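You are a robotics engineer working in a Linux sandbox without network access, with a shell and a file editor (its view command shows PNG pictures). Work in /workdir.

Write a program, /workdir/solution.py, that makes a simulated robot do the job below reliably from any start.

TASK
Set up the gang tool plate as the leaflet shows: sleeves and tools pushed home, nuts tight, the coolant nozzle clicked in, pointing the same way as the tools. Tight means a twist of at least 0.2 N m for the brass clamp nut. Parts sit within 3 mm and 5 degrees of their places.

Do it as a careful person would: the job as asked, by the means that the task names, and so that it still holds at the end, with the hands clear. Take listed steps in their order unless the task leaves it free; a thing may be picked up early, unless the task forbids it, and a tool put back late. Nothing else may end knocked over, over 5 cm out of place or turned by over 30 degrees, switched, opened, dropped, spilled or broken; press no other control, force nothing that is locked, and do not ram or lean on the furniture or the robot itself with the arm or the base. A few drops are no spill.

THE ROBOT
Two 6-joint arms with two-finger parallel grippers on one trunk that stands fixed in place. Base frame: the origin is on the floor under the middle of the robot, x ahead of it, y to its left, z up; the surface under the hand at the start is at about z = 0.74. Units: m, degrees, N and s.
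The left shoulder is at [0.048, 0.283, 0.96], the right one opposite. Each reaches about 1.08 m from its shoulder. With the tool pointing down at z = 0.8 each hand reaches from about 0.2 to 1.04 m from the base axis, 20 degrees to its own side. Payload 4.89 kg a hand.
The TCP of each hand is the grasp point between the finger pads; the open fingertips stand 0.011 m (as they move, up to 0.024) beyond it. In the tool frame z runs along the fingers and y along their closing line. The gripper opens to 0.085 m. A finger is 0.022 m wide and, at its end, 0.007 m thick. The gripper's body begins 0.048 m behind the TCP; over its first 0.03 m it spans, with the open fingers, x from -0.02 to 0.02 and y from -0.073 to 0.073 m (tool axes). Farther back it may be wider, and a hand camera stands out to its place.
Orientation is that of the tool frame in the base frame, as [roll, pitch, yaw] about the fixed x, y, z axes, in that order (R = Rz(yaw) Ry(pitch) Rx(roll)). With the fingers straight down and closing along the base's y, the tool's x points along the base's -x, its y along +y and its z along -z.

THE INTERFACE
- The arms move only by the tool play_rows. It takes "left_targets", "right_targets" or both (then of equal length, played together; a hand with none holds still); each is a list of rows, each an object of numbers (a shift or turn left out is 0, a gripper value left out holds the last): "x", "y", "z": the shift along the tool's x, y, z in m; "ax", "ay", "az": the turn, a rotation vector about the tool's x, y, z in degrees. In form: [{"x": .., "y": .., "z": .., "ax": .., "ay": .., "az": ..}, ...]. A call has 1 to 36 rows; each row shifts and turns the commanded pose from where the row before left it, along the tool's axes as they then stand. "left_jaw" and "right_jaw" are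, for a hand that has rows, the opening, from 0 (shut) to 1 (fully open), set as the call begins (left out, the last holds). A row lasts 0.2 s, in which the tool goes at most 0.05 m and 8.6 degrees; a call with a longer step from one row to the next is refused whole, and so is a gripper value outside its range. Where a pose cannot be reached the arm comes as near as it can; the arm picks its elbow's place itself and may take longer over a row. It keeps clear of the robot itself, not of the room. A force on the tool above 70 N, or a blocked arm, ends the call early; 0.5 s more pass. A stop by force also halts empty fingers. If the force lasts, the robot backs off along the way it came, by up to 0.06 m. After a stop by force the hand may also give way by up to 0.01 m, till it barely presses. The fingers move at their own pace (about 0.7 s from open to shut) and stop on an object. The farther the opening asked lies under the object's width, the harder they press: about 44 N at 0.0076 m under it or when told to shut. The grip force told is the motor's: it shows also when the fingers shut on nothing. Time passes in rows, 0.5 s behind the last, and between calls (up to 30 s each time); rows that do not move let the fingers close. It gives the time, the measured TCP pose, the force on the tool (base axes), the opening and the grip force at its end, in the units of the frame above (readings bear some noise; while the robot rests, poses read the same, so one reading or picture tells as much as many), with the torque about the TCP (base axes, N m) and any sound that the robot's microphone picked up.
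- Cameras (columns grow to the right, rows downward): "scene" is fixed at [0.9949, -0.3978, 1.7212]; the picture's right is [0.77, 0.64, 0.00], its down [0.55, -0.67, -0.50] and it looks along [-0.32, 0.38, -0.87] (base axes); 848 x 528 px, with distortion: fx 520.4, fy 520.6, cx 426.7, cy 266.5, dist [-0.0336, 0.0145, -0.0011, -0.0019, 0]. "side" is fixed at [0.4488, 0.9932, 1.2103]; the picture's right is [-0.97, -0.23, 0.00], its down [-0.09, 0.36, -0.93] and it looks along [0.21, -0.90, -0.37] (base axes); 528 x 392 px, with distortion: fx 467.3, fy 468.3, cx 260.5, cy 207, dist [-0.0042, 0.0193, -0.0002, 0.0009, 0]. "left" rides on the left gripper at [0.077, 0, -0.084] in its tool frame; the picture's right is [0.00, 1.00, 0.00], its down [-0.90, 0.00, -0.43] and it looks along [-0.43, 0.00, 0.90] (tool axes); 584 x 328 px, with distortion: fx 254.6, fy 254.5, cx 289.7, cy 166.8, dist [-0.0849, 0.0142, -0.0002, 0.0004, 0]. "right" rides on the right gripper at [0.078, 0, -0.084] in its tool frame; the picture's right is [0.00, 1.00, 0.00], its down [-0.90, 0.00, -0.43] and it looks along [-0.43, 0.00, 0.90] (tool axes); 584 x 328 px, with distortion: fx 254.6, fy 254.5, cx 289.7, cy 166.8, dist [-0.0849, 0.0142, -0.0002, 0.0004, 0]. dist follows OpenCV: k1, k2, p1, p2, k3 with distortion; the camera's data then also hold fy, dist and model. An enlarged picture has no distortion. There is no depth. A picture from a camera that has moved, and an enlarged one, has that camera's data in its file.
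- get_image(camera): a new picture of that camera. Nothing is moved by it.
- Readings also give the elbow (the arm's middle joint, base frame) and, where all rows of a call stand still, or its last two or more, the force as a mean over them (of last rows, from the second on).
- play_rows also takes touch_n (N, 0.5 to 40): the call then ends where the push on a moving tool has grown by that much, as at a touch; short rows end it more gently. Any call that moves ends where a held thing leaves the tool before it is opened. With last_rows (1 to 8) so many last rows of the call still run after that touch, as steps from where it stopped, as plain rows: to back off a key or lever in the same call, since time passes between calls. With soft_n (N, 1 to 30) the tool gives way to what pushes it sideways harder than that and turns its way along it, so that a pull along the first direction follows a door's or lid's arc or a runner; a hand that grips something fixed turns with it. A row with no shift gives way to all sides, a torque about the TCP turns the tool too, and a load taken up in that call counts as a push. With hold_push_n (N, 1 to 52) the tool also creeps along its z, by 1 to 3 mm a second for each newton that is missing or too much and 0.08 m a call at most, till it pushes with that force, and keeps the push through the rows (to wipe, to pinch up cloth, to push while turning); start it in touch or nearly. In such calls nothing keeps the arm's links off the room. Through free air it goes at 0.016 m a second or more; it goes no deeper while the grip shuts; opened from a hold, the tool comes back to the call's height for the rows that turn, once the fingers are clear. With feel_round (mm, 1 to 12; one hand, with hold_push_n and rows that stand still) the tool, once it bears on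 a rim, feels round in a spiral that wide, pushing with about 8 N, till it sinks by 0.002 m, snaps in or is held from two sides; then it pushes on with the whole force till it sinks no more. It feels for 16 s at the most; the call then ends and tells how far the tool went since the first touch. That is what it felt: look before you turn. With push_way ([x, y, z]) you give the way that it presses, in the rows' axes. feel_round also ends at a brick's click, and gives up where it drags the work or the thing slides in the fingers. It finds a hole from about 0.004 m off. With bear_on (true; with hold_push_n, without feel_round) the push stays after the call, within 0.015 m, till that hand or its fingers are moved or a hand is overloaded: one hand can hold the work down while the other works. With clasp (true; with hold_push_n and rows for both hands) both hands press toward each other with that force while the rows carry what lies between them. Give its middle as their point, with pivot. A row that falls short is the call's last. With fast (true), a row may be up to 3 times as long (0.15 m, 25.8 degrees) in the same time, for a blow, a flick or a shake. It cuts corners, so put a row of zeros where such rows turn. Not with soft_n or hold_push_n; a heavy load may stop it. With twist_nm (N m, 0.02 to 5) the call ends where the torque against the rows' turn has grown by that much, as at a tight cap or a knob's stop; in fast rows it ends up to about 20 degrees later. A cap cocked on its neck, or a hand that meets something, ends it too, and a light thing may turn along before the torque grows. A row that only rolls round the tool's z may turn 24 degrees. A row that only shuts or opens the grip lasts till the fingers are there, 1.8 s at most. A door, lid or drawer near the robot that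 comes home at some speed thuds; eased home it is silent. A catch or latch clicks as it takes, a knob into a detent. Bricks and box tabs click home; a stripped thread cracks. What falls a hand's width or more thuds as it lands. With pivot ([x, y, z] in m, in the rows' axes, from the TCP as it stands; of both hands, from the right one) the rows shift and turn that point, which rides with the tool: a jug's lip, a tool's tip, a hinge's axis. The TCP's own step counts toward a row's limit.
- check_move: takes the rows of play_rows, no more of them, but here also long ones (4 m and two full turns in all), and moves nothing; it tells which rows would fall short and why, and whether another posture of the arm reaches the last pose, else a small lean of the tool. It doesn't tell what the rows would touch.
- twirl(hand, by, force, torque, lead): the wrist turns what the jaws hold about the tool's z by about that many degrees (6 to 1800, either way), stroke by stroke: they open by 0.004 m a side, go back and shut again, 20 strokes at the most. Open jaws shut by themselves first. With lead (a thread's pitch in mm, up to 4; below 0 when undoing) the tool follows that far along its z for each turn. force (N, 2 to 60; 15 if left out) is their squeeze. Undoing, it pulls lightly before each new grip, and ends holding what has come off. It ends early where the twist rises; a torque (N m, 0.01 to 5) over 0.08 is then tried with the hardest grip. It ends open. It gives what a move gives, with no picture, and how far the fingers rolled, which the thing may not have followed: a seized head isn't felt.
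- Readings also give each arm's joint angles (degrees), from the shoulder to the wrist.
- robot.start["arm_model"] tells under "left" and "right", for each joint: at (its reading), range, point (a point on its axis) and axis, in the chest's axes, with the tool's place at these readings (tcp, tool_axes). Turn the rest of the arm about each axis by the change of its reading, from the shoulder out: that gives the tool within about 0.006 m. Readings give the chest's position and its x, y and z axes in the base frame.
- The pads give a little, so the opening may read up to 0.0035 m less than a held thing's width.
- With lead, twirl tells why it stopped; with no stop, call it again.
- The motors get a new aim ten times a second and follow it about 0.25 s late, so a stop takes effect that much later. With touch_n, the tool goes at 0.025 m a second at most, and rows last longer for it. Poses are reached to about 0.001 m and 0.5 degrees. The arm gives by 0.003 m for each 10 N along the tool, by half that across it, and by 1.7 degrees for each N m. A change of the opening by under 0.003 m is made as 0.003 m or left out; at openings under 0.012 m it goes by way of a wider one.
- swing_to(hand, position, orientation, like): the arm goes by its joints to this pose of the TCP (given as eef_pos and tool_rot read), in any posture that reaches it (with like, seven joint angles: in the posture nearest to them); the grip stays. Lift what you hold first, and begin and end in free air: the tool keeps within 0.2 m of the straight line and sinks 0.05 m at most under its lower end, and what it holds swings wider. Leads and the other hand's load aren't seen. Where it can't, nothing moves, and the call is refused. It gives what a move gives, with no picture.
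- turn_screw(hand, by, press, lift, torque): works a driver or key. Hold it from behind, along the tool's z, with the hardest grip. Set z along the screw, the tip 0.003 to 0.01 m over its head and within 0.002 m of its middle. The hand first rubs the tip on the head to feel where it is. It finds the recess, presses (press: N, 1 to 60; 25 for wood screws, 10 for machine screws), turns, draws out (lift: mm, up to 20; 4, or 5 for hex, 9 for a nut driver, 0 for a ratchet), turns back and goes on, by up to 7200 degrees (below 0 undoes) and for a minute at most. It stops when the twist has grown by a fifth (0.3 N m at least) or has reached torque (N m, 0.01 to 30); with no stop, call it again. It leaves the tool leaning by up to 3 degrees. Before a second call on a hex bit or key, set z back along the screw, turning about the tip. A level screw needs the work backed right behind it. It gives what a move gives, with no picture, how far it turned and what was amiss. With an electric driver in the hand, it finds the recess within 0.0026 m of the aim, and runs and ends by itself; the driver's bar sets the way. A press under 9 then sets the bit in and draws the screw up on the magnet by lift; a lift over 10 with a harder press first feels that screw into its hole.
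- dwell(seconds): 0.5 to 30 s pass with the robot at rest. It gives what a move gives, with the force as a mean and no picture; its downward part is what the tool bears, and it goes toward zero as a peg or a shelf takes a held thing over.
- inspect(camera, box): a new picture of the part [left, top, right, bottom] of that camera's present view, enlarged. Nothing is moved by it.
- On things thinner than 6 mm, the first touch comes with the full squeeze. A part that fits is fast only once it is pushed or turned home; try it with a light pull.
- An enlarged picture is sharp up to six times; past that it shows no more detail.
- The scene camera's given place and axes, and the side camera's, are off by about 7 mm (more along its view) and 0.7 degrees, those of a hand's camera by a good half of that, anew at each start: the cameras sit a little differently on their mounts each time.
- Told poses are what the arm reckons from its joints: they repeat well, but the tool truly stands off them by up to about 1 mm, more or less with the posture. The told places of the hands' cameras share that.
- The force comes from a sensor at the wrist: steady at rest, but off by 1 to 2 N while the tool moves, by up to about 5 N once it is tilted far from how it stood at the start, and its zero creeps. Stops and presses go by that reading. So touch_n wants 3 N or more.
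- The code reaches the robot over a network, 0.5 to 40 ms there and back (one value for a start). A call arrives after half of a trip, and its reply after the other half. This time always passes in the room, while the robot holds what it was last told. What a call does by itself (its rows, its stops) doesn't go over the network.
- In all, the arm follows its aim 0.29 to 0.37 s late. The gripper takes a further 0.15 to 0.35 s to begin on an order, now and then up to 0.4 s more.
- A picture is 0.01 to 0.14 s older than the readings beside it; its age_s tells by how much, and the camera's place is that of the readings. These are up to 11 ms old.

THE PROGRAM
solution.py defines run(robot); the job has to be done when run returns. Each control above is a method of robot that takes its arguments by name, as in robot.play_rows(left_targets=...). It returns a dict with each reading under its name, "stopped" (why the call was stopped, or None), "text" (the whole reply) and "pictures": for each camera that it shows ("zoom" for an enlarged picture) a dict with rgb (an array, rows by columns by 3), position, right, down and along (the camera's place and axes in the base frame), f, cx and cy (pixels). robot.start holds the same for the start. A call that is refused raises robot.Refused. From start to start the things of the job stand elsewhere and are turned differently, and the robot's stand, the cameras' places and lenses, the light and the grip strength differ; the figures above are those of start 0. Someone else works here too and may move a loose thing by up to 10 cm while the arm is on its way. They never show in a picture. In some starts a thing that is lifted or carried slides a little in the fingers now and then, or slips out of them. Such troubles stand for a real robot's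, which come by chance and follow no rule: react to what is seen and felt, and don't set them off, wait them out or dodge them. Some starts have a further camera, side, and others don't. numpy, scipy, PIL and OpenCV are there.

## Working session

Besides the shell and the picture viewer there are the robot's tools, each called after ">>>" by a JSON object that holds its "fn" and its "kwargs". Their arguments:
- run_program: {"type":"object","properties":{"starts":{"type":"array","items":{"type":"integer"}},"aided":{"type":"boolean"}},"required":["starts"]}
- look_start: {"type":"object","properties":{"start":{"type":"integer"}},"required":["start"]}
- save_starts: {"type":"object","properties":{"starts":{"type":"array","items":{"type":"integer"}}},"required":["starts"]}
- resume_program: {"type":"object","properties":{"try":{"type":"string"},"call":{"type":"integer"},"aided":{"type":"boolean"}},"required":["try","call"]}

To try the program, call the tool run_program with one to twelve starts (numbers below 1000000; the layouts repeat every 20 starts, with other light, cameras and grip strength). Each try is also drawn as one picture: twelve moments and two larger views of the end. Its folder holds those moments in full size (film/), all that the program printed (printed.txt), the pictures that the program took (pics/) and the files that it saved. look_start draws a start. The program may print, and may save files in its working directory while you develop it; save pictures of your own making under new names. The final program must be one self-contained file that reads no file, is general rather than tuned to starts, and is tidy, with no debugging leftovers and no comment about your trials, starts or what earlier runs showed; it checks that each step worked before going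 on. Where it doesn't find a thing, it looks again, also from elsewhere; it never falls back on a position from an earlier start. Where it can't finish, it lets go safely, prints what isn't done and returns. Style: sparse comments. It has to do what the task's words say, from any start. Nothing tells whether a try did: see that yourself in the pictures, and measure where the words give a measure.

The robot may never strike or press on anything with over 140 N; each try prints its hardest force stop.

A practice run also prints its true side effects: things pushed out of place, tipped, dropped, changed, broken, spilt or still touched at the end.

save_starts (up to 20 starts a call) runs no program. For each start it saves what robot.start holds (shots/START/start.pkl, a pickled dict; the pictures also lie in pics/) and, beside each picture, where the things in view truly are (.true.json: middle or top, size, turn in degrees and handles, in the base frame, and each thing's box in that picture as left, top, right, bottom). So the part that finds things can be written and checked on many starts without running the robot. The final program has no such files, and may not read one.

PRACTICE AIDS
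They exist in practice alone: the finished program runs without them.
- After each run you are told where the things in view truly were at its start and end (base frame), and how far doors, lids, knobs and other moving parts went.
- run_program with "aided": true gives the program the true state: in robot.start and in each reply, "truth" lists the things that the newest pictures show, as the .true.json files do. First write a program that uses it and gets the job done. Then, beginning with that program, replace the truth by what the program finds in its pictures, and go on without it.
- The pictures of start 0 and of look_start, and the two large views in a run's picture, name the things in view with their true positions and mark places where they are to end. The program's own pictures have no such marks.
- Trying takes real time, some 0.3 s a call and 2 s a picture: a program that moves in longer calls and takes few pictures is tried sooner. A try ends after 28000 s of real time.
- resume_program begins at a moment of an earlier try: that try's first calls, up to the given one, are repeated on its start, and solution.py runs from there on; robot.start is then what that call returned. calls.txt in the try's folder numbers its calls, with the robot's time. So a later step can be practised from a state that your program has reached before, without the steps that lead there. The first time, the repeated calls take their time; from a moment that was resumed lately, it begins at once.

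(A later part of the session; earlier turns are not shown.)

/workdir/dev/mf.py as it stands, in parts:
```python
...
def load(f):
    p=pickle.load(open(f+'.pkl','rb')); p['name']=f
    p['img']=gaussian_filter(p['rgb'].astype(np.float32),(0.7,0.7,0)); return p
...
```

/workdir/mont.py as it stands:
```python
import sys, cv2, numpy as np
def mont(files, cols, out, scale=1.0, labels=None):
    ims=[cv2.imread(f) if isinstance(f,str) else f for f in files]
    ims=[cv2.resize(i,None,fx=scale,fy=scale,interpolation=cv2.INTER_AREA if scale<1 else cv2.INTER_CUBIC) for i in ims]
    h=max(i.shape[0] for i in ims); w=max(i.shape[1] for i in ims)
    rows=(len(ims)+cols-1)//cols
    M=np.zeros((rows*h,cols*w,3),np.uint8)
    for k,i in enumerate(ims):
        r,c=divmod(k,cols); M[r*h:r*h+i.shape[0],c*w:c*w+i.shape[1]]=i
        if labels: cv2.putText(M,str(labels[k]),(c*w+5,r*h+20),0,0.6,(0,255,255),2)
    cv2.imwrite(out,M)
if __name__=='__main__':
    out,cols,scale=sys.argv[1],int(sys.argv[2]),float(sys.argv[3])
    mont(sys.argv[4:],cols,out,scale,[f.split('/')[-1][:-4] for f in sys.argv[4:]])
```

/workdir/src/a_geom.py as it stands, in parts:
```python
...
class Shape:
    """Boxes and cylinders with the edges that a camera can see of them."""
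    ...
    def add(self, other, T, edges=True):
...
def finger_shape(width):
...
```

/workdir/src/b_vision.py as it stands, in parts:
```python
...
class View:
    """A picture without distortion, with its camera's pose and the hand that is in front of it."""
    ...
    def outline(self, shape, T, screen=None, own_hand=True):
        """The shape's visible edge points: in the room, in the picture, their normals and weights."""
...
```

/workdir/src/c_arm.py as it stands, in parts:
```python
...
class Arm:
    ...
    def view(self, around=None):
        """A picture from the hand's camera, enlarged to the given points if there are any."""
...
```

>>> {"fn": "run_program", "kwargs": {"starts": [1,3,10,13,15], "aided": true}}

```text
start 1: the program ran to its end; ended at 80 s after 79 calls; force stops 0; side effects: none; picture: runs/013_start1/film.png
truly, at the start (base frame, m): gang tool plate middle [0.788, -0.054, 0.775], turned -167.0 degrees; split tool holder middle [0.83, 0.319, 0.76], turned 155.0 degrees; bronze reducing sleeve middle [0.867, -0.158, 0.77], turned -76.0 degrees; red bar stop middle [0.77, -0.298, 0.77], turned -76.0 degrees; split tool holder middle [0.775, 0.516, 0.76], turned 100.0 degrees; bronze reducing sleeve middle [0.881, -0.213, 0.77], turned -76.0 degrees; yellow center drill middle [0.744, -0.189, 0.77], turned -76.0 degrees; split tool holder middle [0.894, 0.09, 0.76], turned 63.0 degrees; bronze reducing sleeve middle [0.895, -0.267, 0.77], turned -76.0 degrees; blue twist drill middle [0.775, -0.355, 0.77], turned -76.0 degrees; split tool holder middle [0.753, 0.197, 0.76], turned 20.0 degrees; bronze reducing sleeve middle [0.908, -0.321, 0.77], turned -76.0 degrees; green countersink middle [0.756, -0.244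, 0.77], turned -76.0 degrees; brass clamp nut middle [0.573, 0.458, 0.748], turned -30.0 degrees; brass clamp nut middle [0.62, 0.255, 0.748], turned -131.0 degrees; brass clamp nut middle [0.566, 0.089, 0.748], turned -94.0 degrees
truly, at the end (base frame, m): gang tool plate middle [0.788, -0.054, 0.775], turned -167.0 degrees; split tool holder middle [0.83, 0.319, 0.76], turned 155.0 degrees; bronze reducing sleeve middle [0.867, -0.158, 0.77], turned -76.0 degrees; red bar stop middle [0.77, -0.298, 0.77], turned -76.0 degrees; split tool holder middle [0.775, 0.516, 0.76], turned 100.0 degrees; bronze reducing sleeve middle [0.881, -0.213, 0.77], turned -76.0 degrees; yellow center drill middle [0.744, -0.189, 0.77], turned -76.0 degrees; split tool holder middle [0.894, 0.09, 0.76], turned 63.0 degrees; bronze reducing sleeve middle [0.895, -0.267, 0.77], turned -76.0 degrees; blue twist drill middle [0.775, -0.355, 0.77], turned -76.0 degrees; split tool holder middle [0.753, 0.197, 0.76], turned 20.0 degrees; bronze reducing sleeve middle [0.908, -0.321, 0.77], turned -76.0 degrees; green countersink middle [0.756, -0.244, 0.77], turned -76.0 degrees; brass clamp nut middle [0.573, 0.458, 0.748], turned -30.0 degrees; brass clamp nut middle [0.62, 0.255, 0.748], turned -131.0 degrees; brass clamp nut middle [0.566, 0.089, 0.748], turned -94.0 degrees
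['gre', 'hol', 'hol', 'hol', 'hol', 'noz', 'nut', 'nut', 'nut', 'nut', 'nut', 'red', 'sle', 'sle', 'sle', 'sle', 'yel'] [786.4 -53.8 740. ][   0.     0.  -166.5] 2

start 3: the program ran to its end; ended at 69 s after 74 calls; force stops 0; side effects: none; picture: runs/013_start3/film.png
truly, at the start (base frame, m): gang tool plate middle [0.831, 0.15, 0.775], turned -96.0 degrees; split tool holder middle [0.569, 0.144, 0.76], turned -25.0 degrees; bronze reducing sleeve middle [0.869, -0.26, 0.77], turned -113.0 degrees; red bar stop middle [0.706, -0.313, 0.77], turned -113.0 degrees; split tool holder middle [0.552, 0.237, 0.76], turned -170.0 degrees; bronze reducing sleeve middle [0.847, -0.312, 0.77], turned -113.0 degrees; yellow center drill middle [0.751, -0.21, 0.77], turned -113.0 degrees; split tool holder middle [0.941, 0.253, 0.76], turned 148.0 degrees; bronze reducing sleeve middle [0.825, -0.363, 0.77], turned -113.0 degrees; blue twist drill middle [0.676, -0.361, 0.77], turned -113.0 degrees; split tool holder middle [0.936, 0.182, 0.76], turned 75.0 degrees; bronze reducing sleeve middle [0.803, -0.415, 0.77], turned -113.0 degrees; green countersink middle [0.728, -0.261, 0.77], turned -113.0 degrees; brass clamp nut middle [0.962, 0.369, 0.748], turned 9.0 degrees; brass clamp nut middle [0.771, -0.058, 0.748], turned 101.0 degrees; brass clamp nut middle [0.691, 0.057, 0.748], turned -109.0 degrees
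truly, at the end (base frame, m): gang tool plate middle [0.831, 0.15, 0.775], turned -96.0 degrees; split tool holder middle [0.569, 0.144, 0.76], turned -25.0 degrees; bronze reducing sleeve middle [0.869, -0.26, 0.77], turned -113.0 degrees; red bar stop middle [0.706, -0.313, 0.77], turned -113.0 degrees; split tool holder middle [0.552, 0.237, 0.76], turned -170.0 degrees; bronze reducing sleeve middle [0.847, -0.312, 0.77], turned -113.0 degrees; yellow center drill middle [0.751, -0.21, 0.77], turned -113.0 degrees; split tool holder middle [0.941, 0.253, 0.76], turned 148.0 degrees; bronze reducing sleeve middle [0.825, -0.363, 0.77], turned -113.0 degrees; blue twist drill middle [0.676, -0.361, 0.77], turned -113.0 degrees; split tool holder middle [0.936, 0.182, 0.76], turned 75.0 degrees; bronze reducing sleeve middle [0.803, -0.415, 0.77], turned -113.0 degrees; green countersink middle [0.728, -0.261, 0.77], turned -113.0 degrees; brass clamp nut middle [0.962, 0.369, 0.748], turned 9.0 degrees; brass clamp nut middle [0.771, -0.058, 0.748], turned 101.0 degrees; brass clamp nut middle [0.691, 0.057, 0.748], turned -109.0 degrees
['blu', 'gre', 'hol', 'hol', 'hol', 'hol', 'noz', 'nut', 'nut', 'nut', 'nut', 'red', 'sle', 'sle', 'sle', 'sle', 'yel'] [1008.9 -102.   740. ][  0.    0.  -93.2] 2

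start 10: the program ran to its end; ended at 72 s after 70 calls; force stops 0; side effects: none; picture: runs/013_start10/film.png
truly, at the start (base frame, m): gang tool plate middle [0.792, 0.157, 0.775], turned 97.0 degrees; split tool holder middle [0.662, 0.016, 0.76], turned -97.0 degrees; bronze reducing sleeve middle [0.871, -0.138, 0.77], turned -107.0 degrees; red bar stop middle [0.715, -0.206, 0.77], turned -107.0 degrees; split tool holder middle [0.91, 0.205, 0.76], turned 170.0 degrees; bronze reducing sleeve middle [0.854, -0.191, 0.77], turned -107.0 degrees; yellow center drill middle [0.75, -0.1, 0.77], turned -107.0 degrees; split tool holder middle [0.572, 0.138, 0.76], turned 110.0 degrees; bronze reducing sleeve middle [0.838, -0.245, 0.77], turned -107.0 degrees; blue twist drill middle [0.689, -0.257, 0.77], turned -107.0 degrees; split tool holder middle [0.723, 0.43, 0.76], turned -1.0 degrees; bronze reducing sleeve middle [0.821, -0.298, 0.77], turned -107.0 degrees; green countersink middle [0.732, -0.153, 0.77], turned -107.0 degrees; brass clamp nut middle [0.655, 0.089, 0.748], turned 81.0 degrees; brass clamp nut middle [0.82, 0.369, 0.748], turned -78.0 degrees; brass clamp nut middle [0.913, 0.269, 0.748], turned 84.0 degrees
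truly, at the end (base frame, m): gang tool plate middle [0.792, 0.157, 0.775], turned 97.0 degrees; split tool holder middle [0.662, 0.016, 0.76], turned -97.0 degrees; bronze reducing sleeve middle [0.871, -0.138, 0.77], turned -107.0 degrees; red bar stop middle [0.715, -0.206, 0.77], turned -107.0 degrees; split tool holder middle [0.91, 0.205, 0.76], turned 170.0 degrees; bronze reducing sleeve middle [0.854, -0.191, 0.77], turned -107.0 degrees; yellow center drill middle [0.75, -0.1, 0.77], turned -107.0 degrees; split tool holder middle [0.572, 0.138, 0.76], turned 110.0 degrees; bronze reducing sleeve middle [0.838, -0.245, 0.77], turned -107.0 degrees; blue twist drill middle [0.689, -0.257, 0.77], turned -107.0 degrees; split tool holder middle [0.723, 0.43, 0.76], turned -1.0 degrees; bronze reducing sleeve middle [0.821, -0.298, 0.77], turned -107.0 degrees; green countersink middle [0.732, -0.153, 0.77], turned -107.0 degrees; brass clamp nut middle [0.655, 0.089, 0.748], turned 81.0 degrees; brass clamp nut middle [0.82, 0.369, 0.748], turned -78.0 degrees; brass clamp nut middle [0.913, 0.269, 0.748], turned 84.0 degrees
['gre', 'hol', 'hol', 'hol', 'hol', 'noz', 'nut', 'nut', 'nut', 'nut', 'red', 'sle', 'sle', 'sle', 'sle', 'yel'] [788.9 156.4 740. ][ 0.   0.  96.9] 2

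start 13: the program ran to its end; ended at 67 s after 66 calls; force stops 0; side effects: none; picture: runs/013_start13/film.png
truly, at the start (base frame, m): gang tool plate middle [0.79, -0.024, 0.775], turned 178.0 degrees; split tool holder middle [0.888, 0.138, 0.76], turned -30.0 degrees; bronze reducing sleeve middle [0.824, -0.11, 0.77], turned -92.0 degrees; red bar stop middle [0.691, -0.217, 0.77], turned -92.0 degrees; split tool holder middle [0.707, 0.399, 0.76], turned 152.0 degrees; bronze reducing sleeve middle [0.822, -0.166, 0.77], turned -92.0 degrees; yellow center drill middle [0.697, -0.105, 0.77], turned -92.0 degrees; split tool holder middle [0.958, 0.36, 0.76], turned -18.0 degrees; bronze reducing sleeve middle [0.82, -0.222, 0.77], turned -92.0 degrees; blue twist drill middle [0.68, -0.273, 0.77], turned -92.0 degrees; split tool holder middle [0.758, 0.191, 0.76], turned -3.0 degrees; bronze reducing sleeve middle [0.818, -0.278, 0.77], turned -92.0 degrees; green countersink middle [0.694, -0.161, 0.77], turned -92.0 degrees; brass clamp nut middle [0.897, 0.237, 0.748], turned 146.0 degrees; brass clamp nut middle [0.712, 0.305, 0.748], turned 5.0 degrees; brass clamp nut middle [0.79, 0.078, 0.748], turned 44.0 degrees
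truly, at the end (base frame, m): gang tool plate middle [0.79, -0.024, 0.775], turned 178.0 degrees; split tool holder middle [0.888, 0.138, 0.76], turned -30.0 degrees; bronze reducing sleeve middle [0.824, -0.11, 0.77], turned -92.0 degrees; red bar stop middle [0.691, -0.217, 0.77], turned -92.0 degrees; split tool holder middle [0.707, 0.399, 0.76], turned 152.0 degrees; bronze reducing sleeve middle [0.822, -0.166, 0.77], turned -92.0 degrees; yellow center drill middle [0.697, -0.105, 0.77], turned -92.0 degrees; split tool holder middle [0.958, 0.36, 0.76], turned -18.0 degrees; bronze reducing sleeve middle [0.82, -0.222, 0.77], turned -92.0 degrees; blue twist drill middle [0.68, -0.273, 0.77], turned -92.0 degrees; split tool holder middle [0.758, 0.191, 0.76], turned -3.0 degrees; bronze reducing sleeve middle [0.818, -0.278, 0.77], turned -92.0 degrees; green countersink middle [0.694, -0.161, 0.77], turned -92.0 degrees; brass clamp nut middle [0.897, 0.237, 0.748], turned 146.0 degrees; brass clamp nut middle [0.712, 0.305, 0.748], turned 5.0 degrees; brass clamp nut middle [0.79, 0.078, 0.748], turned 44.0 degrees
['blu', 'gre', 'hol', 'hol', 'hol', 'hol', 'noz', 'nut', 'nut', 'nut', 'nut', 'red', 'sle', 'sle', 'sle', 'sle', 'yel'] [784.6 -20.2 740. ][  0.   0. 177.] 2

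start 15: the program ran to its end; ended at 69 s after 67 calls; force stops 0; side effects: none; picture: runs/013_start15/film.png
truly, at the start (base frame, m): gang tool plate middle [0.895, 0.053, 0.775], turned -93.0 degrees; split tool holder middle [0.863, 0.327, 0.76], turned -148.0 degrees; bronze reducing sleeve middle [0.963, -0.227, 0.77], turned -92.0 degrees; red bar stop middle [0.831, -0.335, 0.77], turned -92.0 degrees; split tool holder middle [0.731, 0.159, 0.76], turned -69.0 degrees; bronze reducing sleeve middle [0.961, -0.283, 0.77], turned -92.0 degrees; yellow center drill middle [0.835, -0.223, 0.77], turned -92.0 degrees; split tool holder middle [0.517, 0.353, 0.76], turned 139.0 degrees; bronze reducing sleeve middle [0.96, -0.339, 0.77], turned -92.0 degrees; blue twist drill middle [0.82, -0.391, 0.77], turned -92.0 degrees; split tool holder middle [0.787, 0.234, 0.76], turned 152.0 degrees; bronze reducing sleeve middle [0.958, -0.395, 0.77], turned -92.0 degrees; green countersink middle [0.833, -0.279, 0.77], turned -92.0 degrees; brass clamp nut middle [0.808, 0.086, 0.748], turned -25.0 degrees; brass clamp nut middle [0.597, 0.332, 0.748], turned -153.0 degrees; brass clamp nut middle [0.676, 0.053, 0.748], turned -121.0 degrees
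truly, at the end (base frame, m): gang tool plate middle [0.895, 0.053, 0.775], turned -93.0 degrees; split tool holder middle [0.863, 0.327, 0.76], turned -148.0 degrees; bronze reducing sleeve middle [0.963, -0.227, 0.77], turned -92.0 degrees; red bar stop middle [0.831, -0.335, 0.77], turned -92.0 degrees; split tool holder middle [0.731, 0.159, 0.76], turned -69.0 degrees; bronze reducing sleeve middle [0.961, -0.283, 0.77], turned -92.0 degrees; yellow center drill middle [0.835, -0.223, 0.77], turned -92.0 degrees; split tool holder middle [0.517, 0.353, 0.76], turned 139.0 degrees; bronze reducing sleeve middle [0.96, -0.339, 0.77], turned -92.0 degrees; blue twist drill middle [0.82, -0.391, 0.77], turned -92.0 degrees; split tool holder middle [0.787, 0.234, 0.76], turned 152.0 degrees; bronze reducing sleeve middle [0.958, -0.395, 0.77], turned -92.0 degrees; green countersink middle [0.833, -0.279, 0.77], turned -92.0 degrees; brass clamp nut middle [0.808, 0.086, 0.748], turned -25.0 degrees; brass clamp nut middle [0.597, 0.332, 0.748], turned -153.0 degrees; brass clamp nut middle [0.676, 0.053, 0.748], turned -121.0 degrees
['blu', 'gre', 'hol', 'hol', 'hol', 'noz', 'nut', 'nut', 'nut', 'nut', 'red', 'sle', 'sle', 'sle', 'sle', 'yel'] [904.8  65.4 740. ][  0.   0. -92.] 2
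```

```bash
cd /workdir; cat > dev/base.py <<'E'
import glob, pickle, os, sys
for _f in sorted(glob.glob('/workdir/src/[a-y]_*.py')): exec(compile(open(_f).read(),_f,'exec'))
sys.path.insert(0,'/workdir')
from mont import mont
def load_view(name):
    v=View.__new__(View); v.__dict__.update(pickle.load(open(name,'rb')))
    if v.rgb.ndim<3: v.rgb=cv2.imdecode(v.rgb,1)
    v.smooth=cv2.GaussianBlur(v.rgb.astype(np.float32),(0,0),0.8)
    v.blurs={}; v.screen=Shape() if v.tool is None else Shape().add(finger_shape(v.width),v.tool)
    return v
def overlay(view,items,name=None,k=1,screen=None,own_hand=True):
    im=cv2.resize(view.rgb[...,::-1],None,fx=k,fy=k,interpolation=cv2.INTER_CUBIC).copy()
    for shape,T in items:
        for u,v in view.outline(shape,T,screen,own_hand)[1]:
            cv2.circle(im,(int(((u+.5)*k-.5)*16),int(((v+.5)*k-.5)*16)),10,(255,0,255),-1,cv2.LINE_AA,4)
    if name: cv2.imwrite(name,im)
    return im
def fmt(T): return str(np.round(T[:3,3]*1e3,1))+str(np.round(Rotation.from_matrix(T[:3,:3]).as_euler('xyz',degrees=True),1))
np.set_printoptions(suppress=True,linewidth=200)
E
for s in 1 3 10 13 15; do echo "== $s"; grep identify runs/013_start$s/log.txt | python3 -c "
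import sys,re
print(' '.join(l[:3]+':'+(re.search(r\"\('(\w+)\",l).group(1)[:3] if \"('\" in l else 'None')+('c' if 'True' in l else '')+l.split()[-1][1:] for l in sys.stdin))"; done; grep -h '^\[' runs/013_start1/log.txt | head -8
```

```text
== 1
001:noz.75 002:nut.89 003:nut.77 004:nut.88 005:nut.92 006:hol.91 007:hol.88 008:hol.98 009:hol.85 013:gre.79 014:slec.86 015:slec.81 016:yelc.51 018:red.74 019:slec.78 020:slec.81 021:nut.87 022:yel.65 024:blu.53 026:blu.47 027:redc.62 028:grec.58 029:nut.58 030:hol.45 032:bluc.52 033:grec.61 034:nut.61 035:yelc.29 036:nut.64 037:hol.35 039:bluc.46 041:yel.35 043:nut.92 045:nut.78 046:nut.29
== 3
001:noz.56 002:nut.93 003:nut.95 004:nut.86 005:nut.77 006:hol.97 007:hol.94 009:hol.89 010:hol.94 013:slec.87 014:slec.86 015:yelc.6 017:grec.57 018:slec.88 019:yel.35 020:yelc.74 021:nut.9 023:noz.47 024:bluc.43 025:red.68 026:grec.83 027:slec.88 028:nut.33 029:yel.58 030:nut.93 032:blu.65 033:red.71 037:nut.54 039:nut.84 041:noz.87
== 10
001:noz.87 002:slec.92 003:nut.97 004:nut.95 005:nut.92 006:nut.87 007:hol.81 008:hol.83 009:hol.9 013:gre.85 014:slec.84 015:slec.88 016:slec.87 017:yelc.81 019:blu.57 020:red.56 022:blu.55 023:redc.75 024:nut.27 025:hol.94 027:blu.51 028:yelc.31 030:nut.47 032:nut.46 035:nut.54 037:nut.57
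== 13
001:noz.74 002:nut.78 003:nut.85 004:nut.82 005:nut.84 006:hol.68 007:hol.81 008:hol.63 009:hol.52 011:hol.72 014:slec.89 015:slec.87 016:slec.85 018:gre.51 019:slec.82 020:yelc.73 022:bluc.74 023:redc.71 024:gre.76 025:nut.84 031:nut.86 032:nut.49
== 15
001:noz.78 002:nut.93 003:nut.91 004:nut.82 005:hol.92 006:hol.75 007:hol.88 011:gre.83 012:slec.79 013:slec.81 014:slec.84 015:yelc.77 017:bluc.77 018:redc.61 019:slec.83 020:nut.84 021:nut.87 023:nut.88 025:hol.34 027:hol.29 029:grec.8 030:nut.47 033:nut.92
[1.6 0.7 7.6][ 0.1 -0.1 -0.1]
[-0.001  0.001  0.    -0.     0.002  0.003]
[ 0.    -0.    -0.     0.003  0.007  0.003]
[-0.     0.001  0.     0.002  0.002  0.   ]
[ 0.     0.001 -0.001  0.002  0.002  0.   ]
[ 0.001  0.002 -0.001 -0.003  0.002 -0.001]
[ 0.001 -0.    -0.001  0.002  0.002 -0.001]
[ 4.3 -1.4 -0.8][0.1 0.1 0.5]
```

```bash
cd /workdir && wc -l src/*.py dev/*.py && cat src/a_geom.py
```

```text
  344 src/a_geom.py
  209 src/b_vision.py
  147 src/c_arm.py
  102 src/d_colour.py
  188 src/e_bench.py
   75 src/g_job.py
   19 dev/base.py
   24 dev/dbg.py
   65 dev/ex.py
   15 dev/hook.py
   14 dev/m1.py
   32 dev/m2.py
   44 dev/m3.py
   30 dev/m4.py
   22 dev/m5.py
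   12 dev/main_survey.py
   22 dev/maps.py
  112 dev/mf.py
    8 dev/t1.py
   22 dev/t2.py
   12 dev/t3.py
   58 dev/t4.py
    8 dev/t5.py
   21 dev/t6.py
   16 dev/t7.py
   13 dev/t8.py
   35 dev/x0.py
 1669 total
"""Sets up the gang tool plate: holders, sleeves, tools, nuts, coolant nozzle."""
import functools
import itertools

import cv2
import numpy as np
from scipy.spatial.transform import Rotation

MM = 1e-3
TABLE = 0.74
X, Y, Z = np.eye(3)


class Trouble(Exception):
    """A step did not work out."""


# ---------------------------------------------------------------- poses

def unit(v):
    return np.asarray(v, float) / (np.linalg.norm(v) + 1e-12)


def turn(axis, degrees):
    return cv2.Rodrigues(unit(axis) * np.radians(degrees))[0]


def pose(p=(0, 0, 0), R=None):
    T = np.eye(4)
    T[:3, 3] = p
    if R is not None:
        T[:3, :3] = R
    return T


def inv(T):
    return pose(-T[:3, :3].T @ T[:3, 3], T[:3, :3].T)


def apply(T, P):
    return np.asarray(P, float) @ T[:3, :3].T + T[:3, 3]


def shifted(T, d):
    return pose(T[:3, 3] + d, T[:3, :3])


def flat(x, y, yaw, z=TABLE):
    return pose((x, y, z), turn(Z, yaw))


def heading(v):
    return np.degrees(np.arctan2(v[1], v[0]))


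def level(yaw):
    return np.array([np.cos(np.radians(yaw)), np.sin(np.radians(yaw)), 0.0])


def wrap(degrees):
    return (degrees + 180) % 360 - 180


def rotvec(R):
    return np.degrees(Rotation.from_matrix(R).as_rotvec())


def angle(a, b):
    return np.degrees(np.arccos(np.clip(unit(a) @ unit(b), -1, 1)))


def swing(a, b):
    """The least rotation that takes direction a to b."""
    axis = np.cross(a, b)
    if np.linalg.norm(axis) < 1e-9:
        axis = np.cross(a, (0.3, 0.5, 0.8))
    return turn(axis, angle(a, b))


def down(yaw, lean=0.0):
    """Fingers down, camera side towards yaw; lean tips the fingers towards that side."""
    return turn(Z, yaw) @ np.diag([1.0, -1.0, -1.0]) @ turn(Y, lean)


def apart(A, B):
    return np.linalg.norm(A[:2, 3] - B[:2, 3])


# ---------------------------------------------------------------- shapes (given in mm, kept in m)

class Shape:
    """Boxes and cylinders with the edges that a camera can see of them."""

    def __init__(self):
        self.edges = np.zeros((0, 13))      # point, tangent, two face normals, rounding
        self.sides = []                     # cylinder walls, outlined anew for each view
        self.solids = []                    # (frame, half sizes, is round)

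    def edge(self, P, T, n1, n2, rounding):
        columns = [np.broadcast_to(v, np.shape(P)) for v in (np.asarray(P) * MM, T, n1, n2)]
        self.edges = np.vstack([self.edges, np.hstack(columns + [np.full((len(P), 1), rounding * MM)])])
        return self

    def line(self, a, b, n1, n2, rounding=0.0, step=2.0):
        a, b = np.array(a, float), np.array(b, float)
        n = max(2, int(np.linalg.norm(b - a) / step))
        return self.edge(a + np.outer((np.arange(n) + 0.5) / n, b - a), unit(b - a), n1, n2, rounding)

    def rim(self, centre, normal, diameter, rounding=0.0, hole=False):
        R = swing(Z, normal)
        t = np.linspace(0, 2 * np.pi, 48 if hole else int(np.clip(2 * diameter, 12, 48)), endpoint=False)
        out = np.outer(np.cos(t), R[:, 0]) + np.outer(np.sin(t), R[:, 1])
        return self.edge(centre + out * diameter / 2, np.cross(R[:, 2], out), -out if hole else out,
                         R[:, 2], rounding)

    def box(self, centre, size, rounding=None, step=2.0):
        c, h, E = np.array(centre, float), np.array(size, float) / 2, np.eye(3)
        self.solids.append((pose(c * MM), h * MM, False))
        if rounding is not None:
            for i, a, b in itertools.product(range(3), (-1, 1), (-1, 1)):
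                n1, n2 = a * E[(i + 1) % 3], b * E[(i + 2) % 3]
                mid, half = c + h * (n1 + n2), E[i] * (h[i] - 1.5)
                self.line(mid - half, mid + half, n1, n2, rounding, step)
        return self

    def rod(self, a, b, diameter, rims=(None, None), end_diameter=None, outline=True):
        a, b = np.array(a, float), np.array(b, float)
        d2, length = end_diameter or diameter, np.linalg.norm(b - a)
        r = (diameter + d2) / 4
        self.solids.append((pose((a + b) / 2 * MM, swing(Z, b - a)), np.array([r, r, length / 2]) * MM, True))
        if outline:
            self.sides.append((a * MM, b * MM, diameter / 2 * MM, d2 / 2 * MM))
        for centre, normal, d, rounding in ((a, a - b, diameter, rims[0]), (b, b - a, d2, rims[1])):
            if rounding is not None:
                self.rim(centre, unit(normal), d, rounding)
        return self

    def add(self, other, T, edges=True):
        self.solids += [(T @ F, h, is_round) for F, h, is_round in other.solids]
        if edges:
            E = other.edges.copy()
            E[:, :12] = (E[:, :12].reshape(-1, 3) @ T[:3, :3].T).reshape(-1, 12)
            E[:, :3] += T[:3, 3]
            self.edges = np.vstack([self.edges, E])
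            self.sides += [(apply(T, a), apply(T, b), r1, r2) for a, b, r1, r2 in other.sides]
        return self

    def hides(self, eye, P, grow=0.0):
        hidden = np.zeros(len(P), bool)
        for F, half, is_round in self.solids:
            o, d = (eye - F[:3, 3]) @ F[:3, :3], (P - eye) @ F[:3, :3] + 1e-12
            h = half + grow
            t1, t2 = (-h - o) / d, (h - o) / d
            near, far = np.minimum(t1, t2).max(1), np.maximum(t1, t2).min(1)
            if is_round:
                a, b = (d[:, :2] ** 2).sum(1), d[:, :2] @ o[:2]
                root = np.sqrt(np.maximum(b * b - a * (o[:2] @ o[:2] - h[0] ** 2), 0))
                near, far = np.maximum(near, (-b - root) / a), np.minimum(far, (-b + root) / a)
            hidden |= (near < far) & (near < 1) & (far > 0)
        return hidden

    def visible(self, eye):
        """Edge points seen from eye, their tangents, and which of them lie on the outline."""
        P, T, n1, n2, rounding = np.split(self.edges, [3, 6, 9, 12], axis=1)
        d1, d2 = ((eye - P) * n1).sum(1, keepdims=True), ((eye - P) * n2).sum(1, keepdims=True)
        crease = (d1 > 0) & (d2 > 0)
        m = np.where(crease, n1 + n2, abs(d2) * n1 + abs(d1) * n2)
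        P = P + rounding * (m / (np.linalg.norm(m, axis=1, keepdims=True) + 1e-12) - n1 - n2)
        front = ((d1 > 0) | (d2 > 0))[:, 0]
        P, T, outline = [P[front]], [T[front]], [~crease[front, 0]]
        for a, b, r1, r2 in self.sides:
            axis, length = unit(b - a), np.linalg.norm(b - a)
            w = eye - a - axis * ((eye - a) @ axis)
            k = r1 / (np.linalg.norm(w) + 1e-9)
            if k < 0.7:
                n = max(3, int(length / 0.0013))
                s = np.linspace(0.0015 / length, 1 - 0.0015 / length, n)[:, None]
                for side in (-1, 1):
                    out = unit(w) * k + side * np.cross(axis, unit(w)) * np.sqrt(1 - k * k)
                    run = b - a + out * (r2 - r1)
                    P.append(a + out * r1 + s * run)
                    T.append(np.tile(unit(run), (n, 1)))
                    outline.append(np.ones(n, bool))
        P, T, outline = np.vstack(P), np.vstack(T), np.concatenate(outline)
        seen = ~self.hides(eye, P, -0.0006)
        return P[seen], T[seen], outline[seen]

    def distance(self, P):
        best = np.full(len(P), 1.0)
        for F, half, is_round in self.solids:
            q = abs((P - F[:3, 3]) @ F[:3, :3])
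            if is_round:
                q = np.stack([np.hypot(q[:, 0], q[:, 1]) - half[0], q[:, 2] - half[2]], 1)
            else:
                q = q - half
            best = np.minimum(best, np.linalg.norm(np.maximum(q, 0), axis=1) + np.minimum(q.max(1), 0))
        return best

    def corners(self):
        """For each solid, points whose hull encloses it."""
        ring = np.array([level(a) * 1.04 + s * Z for a in range(0, 360, 30) for s in (-1, 1)])
        cube = np.array(list(itertools.product((-1, 1), repeat=3)))
        return [apply(F, (ring if is_round else cube) * half) for F, half, is_round in self.solids]

    def hull(self):
        return np.vstack(self.corners())

    def points(self, step=0.007):
        """Points all over the surface."""
        cloud = []
        for F, half, is_round in self.solids:
            axes = [np.linspace(-1, 1, int(np.ceil(2 * h / step)) + 1) for h in half]
            G = np.stack(np.meshgrid(*axes), -1).reshape(-1, 3)
            G = G[abs(G).max(1) > 0.999]
            if is_round:
                G[:, :2] *= (abs(G[:, :2]).max(1) / (np.linalg.norm(G[:, :2], axis=1) + 1e-9))[:, None]
            cloud.append(apply(F, G * half))
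        return np.vstack(cloud)


# Plate: x runs from T1 to the nozzle's port, the tools point along -y.
STUDS = [(-103 + 66 * i, -9) for i in range(4)]
PORT = (135, 12, 16)
PLATE = Shape().box((0, 0, 8), (310, 70, 16), 1.1, step=3).rim(PORT, Z, 8.4, 0.4, hole=True)
for _x, _y in STUDS:
    PLATE.rod((_x, _y, 16), (_x, _y, 69.5), 5.8).rim((_x, _y, 70.5), Z, 3.9).rod((_x, 11, 16), (_x, 11, 25), 5.8)

STUD_HOLE = (14, -9)
BORE = (-7, -20, 22)
HOLDER = Shape().box((0, 0, 20), (46, 40, 40), 0.8)
HOLDER.rim((*STUD_HOLE, 40), Z, 7.0, 0.5, hole=True).rim((*STUD_HOLE, 0), -Z, 7.0, 0.5, hole=True)
HOLDER.rim((14, 11, 0), -Z, 7.0, 0.5, hole=True)
HOLDER.rim(BORE, -Y, 16.2, 0.5, hole=True).rim((-7, 20, 22), Y, 16.2, 0.5, hole=True)

# Sleeves and tools: the origin is at the shoulder, z is the way that they are pushed in.
SLEEVE = Shape().rod((0, 0, -12), (0, 0, 0), 24, (1.0, 1.0)).rod((0, 0, 0), (0, 0, 34), 15.8, (None, 1.2))
SLEEVE.rim((0, 0, -12), -Z, 10.0, 0.4, hole=True)


def tool_shape(*working_end):
    shape = Shape().rod((0, 0, -14), (0, 0, 0), 20, (1.0, 1.0)).rod((0, 0, 0), (0, 0, 30), 9.9, (None, 1.2))
    for start, end, d1, d2 in working_end:
        shape.rod((0, 0, -start), (0, 0, -end), d1, end_diameter=d2)
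    return shape


TOOLS = {
    "red": tool_shape((14, 42, 8, 8), (42, 50, 14, 14)),
    "yellow": tool_shape((14, 36, 8, 8), (36, 42, 8, 3), (42, 47, 3, 3)),
    "blue": tool_shape((14, 67, 8, 8)),
    "green": tool_shape((14, 36, 8, 8), (36, 41, 15, 15), (41, 49, 15, 2)),
}
LEAFLET_ORDER = ("red", "yellow", "blue", "green")

NUT = Shape().rod((0, 0, 5), (0, 0, 16), 24.8, (0.6, 1.0)).rod((0, 0, 0), (0, 0, 5), 14, (0.6, None))
NUT.rim((0, 0, 16), Z, 6.4, 0.8, hole=True).rim((0, 0, 0), -Z, 6.4, 0.8, hole=True)

# Nozzle: the origin is under the brass body, z is up the body, the jet points along x.
NOZZLE = Shape().rod((0, 0, 0), (0, 0, 30), 20, (0.6, 1.5)).rod((0, 0, 0), (0, 0, -9), 7.9, (None, 1.2))
NOZZLE.rod((0, 0, 30), (0, 0, 46), 9.6).rod((34, 0, 77.2), (49.2, 0, 74.6), 12.2, (None, 0.3), 4)
for _a, _b in (((0, 46), (3.5, 65)), ((3.5, 65), (13.5, 76)), ((13.5, 76), (34, 78))):
    NOZZLE.rod((_a[0], 0, _a[1]), (_b[0], 0, _b[1]), 13, outline=False)

SHAPES = {"plate": PLATE, "holder": HOLDER, "sleeve": SLEEVE, "nut": NUT, "nozzle": NOZZLE, **TOOLS}
CLOUDS = {kind: shape.points(0.005) for kind, shape in SHAPES.items()}

# Easel: the origin is the middle of the leaflet's lower edge, x points behind it.
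LEAFLET = Shape().box((75, 0, 148.5), (150, 426, 297))
for _a, _b, _n in (((213, 0), (213, 297), Y), ((-213, 0), (-213, 297), -Y),
                   ((-213, 0), (213, 0), -Z), ((-213, 297), (213, 297), Z)):
    LEAFLET.line((0, *_a), (0, *_b), -X, _n, step=6)
EASEL = Shape().add(LEAFLET, pose(R=turn(Y, 26)))


def seat(kind, station=0, holder=None):
    """Where a part ends up, in the plate's frame; holder is where that station's holder sits."""
    if kind == "nozzle":
        return pose(np.array(PORT) * MM, turn(Z, -90))
    x, y = STUDS[station]
    if kind == "nut":
        return pose(np.array([x, y, 56]) * MM)
    if holder is None or kind == "holder":
        holder = pose(np.array([x - STUD_HOLE[0], y - STUD_HOLE[1], 16]) * MM)
    if kind == "holder":
        return holder
    sleeve = holder @ pose(np.array(BORE) * MM, turn(X, -90))
    return sleeve if kind == "sleeve" else sleeve @ pose((0, 0, -0.012))


def lying(height, dip=0.0):
    return pose((0, 0, height), turn(Y, 90 + dip))


# The ways in which a part can lie on a level support, the usual one first.
RESTS = {
    "holder": [pose((0, 0, h), R) @ pose((0, 0, -0.02)) for R, h in (
        (np.eye(3), 0.02), (turn(X, 90), 0.02), (turn(X, -90), 0.02),
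        (turn(Y, 90), 0.023), (turn(Y, -90), 0.023), (turn(Y, 180), 0.02))],
    "nut": [pose(), lying(0.0124), pose((0, 0, 0.016), turn(Y, 180))],
    "sleeve": [lying(0.0119, 6.9), pose((0, 0, 0.012)), pose((0, 0, 0.034), turn(Y, 180))],
    "nozzle": [lying(0.01) @ pose(R=turn(Z, roll)) for roll in (82, -82)],
    **{colour: [lying(0.01)] for colour in TOOLS},
}
CRADLE = lying(0.03)
BOARD = 0.01


# ---------------------------------------------------------------- the hand's shape

OPEN = 0.085


def fingertip(width):
    """How far the fingertips stand beyond the TCP at this opening."""
    return 0.011 + np.sqrt(0.0575 ** 2 - (width / 2 - 0.0055) ** 2) - 0.044


def finger_shape(width):
    w, tip = width / MM / 2, fingertip(width) / MM
    shape = Shape()
    for s in (-1, 1):
        shape.box((0, s * (w + 3.5), tip - 20), (22, 7, 36)).box((0, s * (w + 3.5), tip - 2), (15, 7, 4))
        shape.box((0, s * (w + 10), tip - 23), (16, 7, 34))
        shape.box((0, s * (w + 17), tip - 49), (28, 34, 22))
    return shape


def hand_shape(width):
    shape = finger_shape(width).box((0, 0, -66), (40, 146, 36)).box((-45, 0, -106), (26, 40, 50))
    return shape.rod((0, 0, -78), (0, 0, -200), 86).box((80, 0, -102), (44, 34, 44))


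def pad_shape(width):
    """The finger pads' edges, for finding the camera's place on the hand."""
    w, tip = width / MM / 2, fingertip(width) / MM
    shape = Shape()
    for s in (-1, 1):
        y0, y1 = s * w, s * (w + 6.6)
        shape.line((-11, y0, tip - 7), (-11, y0, tip - 34), -X, -s * Y, step=1)
        shape.line((-5, y0, tip), (5, y0, tip), Z, -s * Y, step=1)
        shape.line((11, y1, tip - 7), (11, y1, tip - 30), X, s * Y, step=1)
        shape.line((11, y0 + s, tip), (11, y1 - s, tip), X, Z, 5.0, step=0.5)
        shape.line((11, y0 + 2.5 * s, tip - 37.5), (11, y1 - s, tip - 37.5), X, -Z, step=0.4)
    return shape
```

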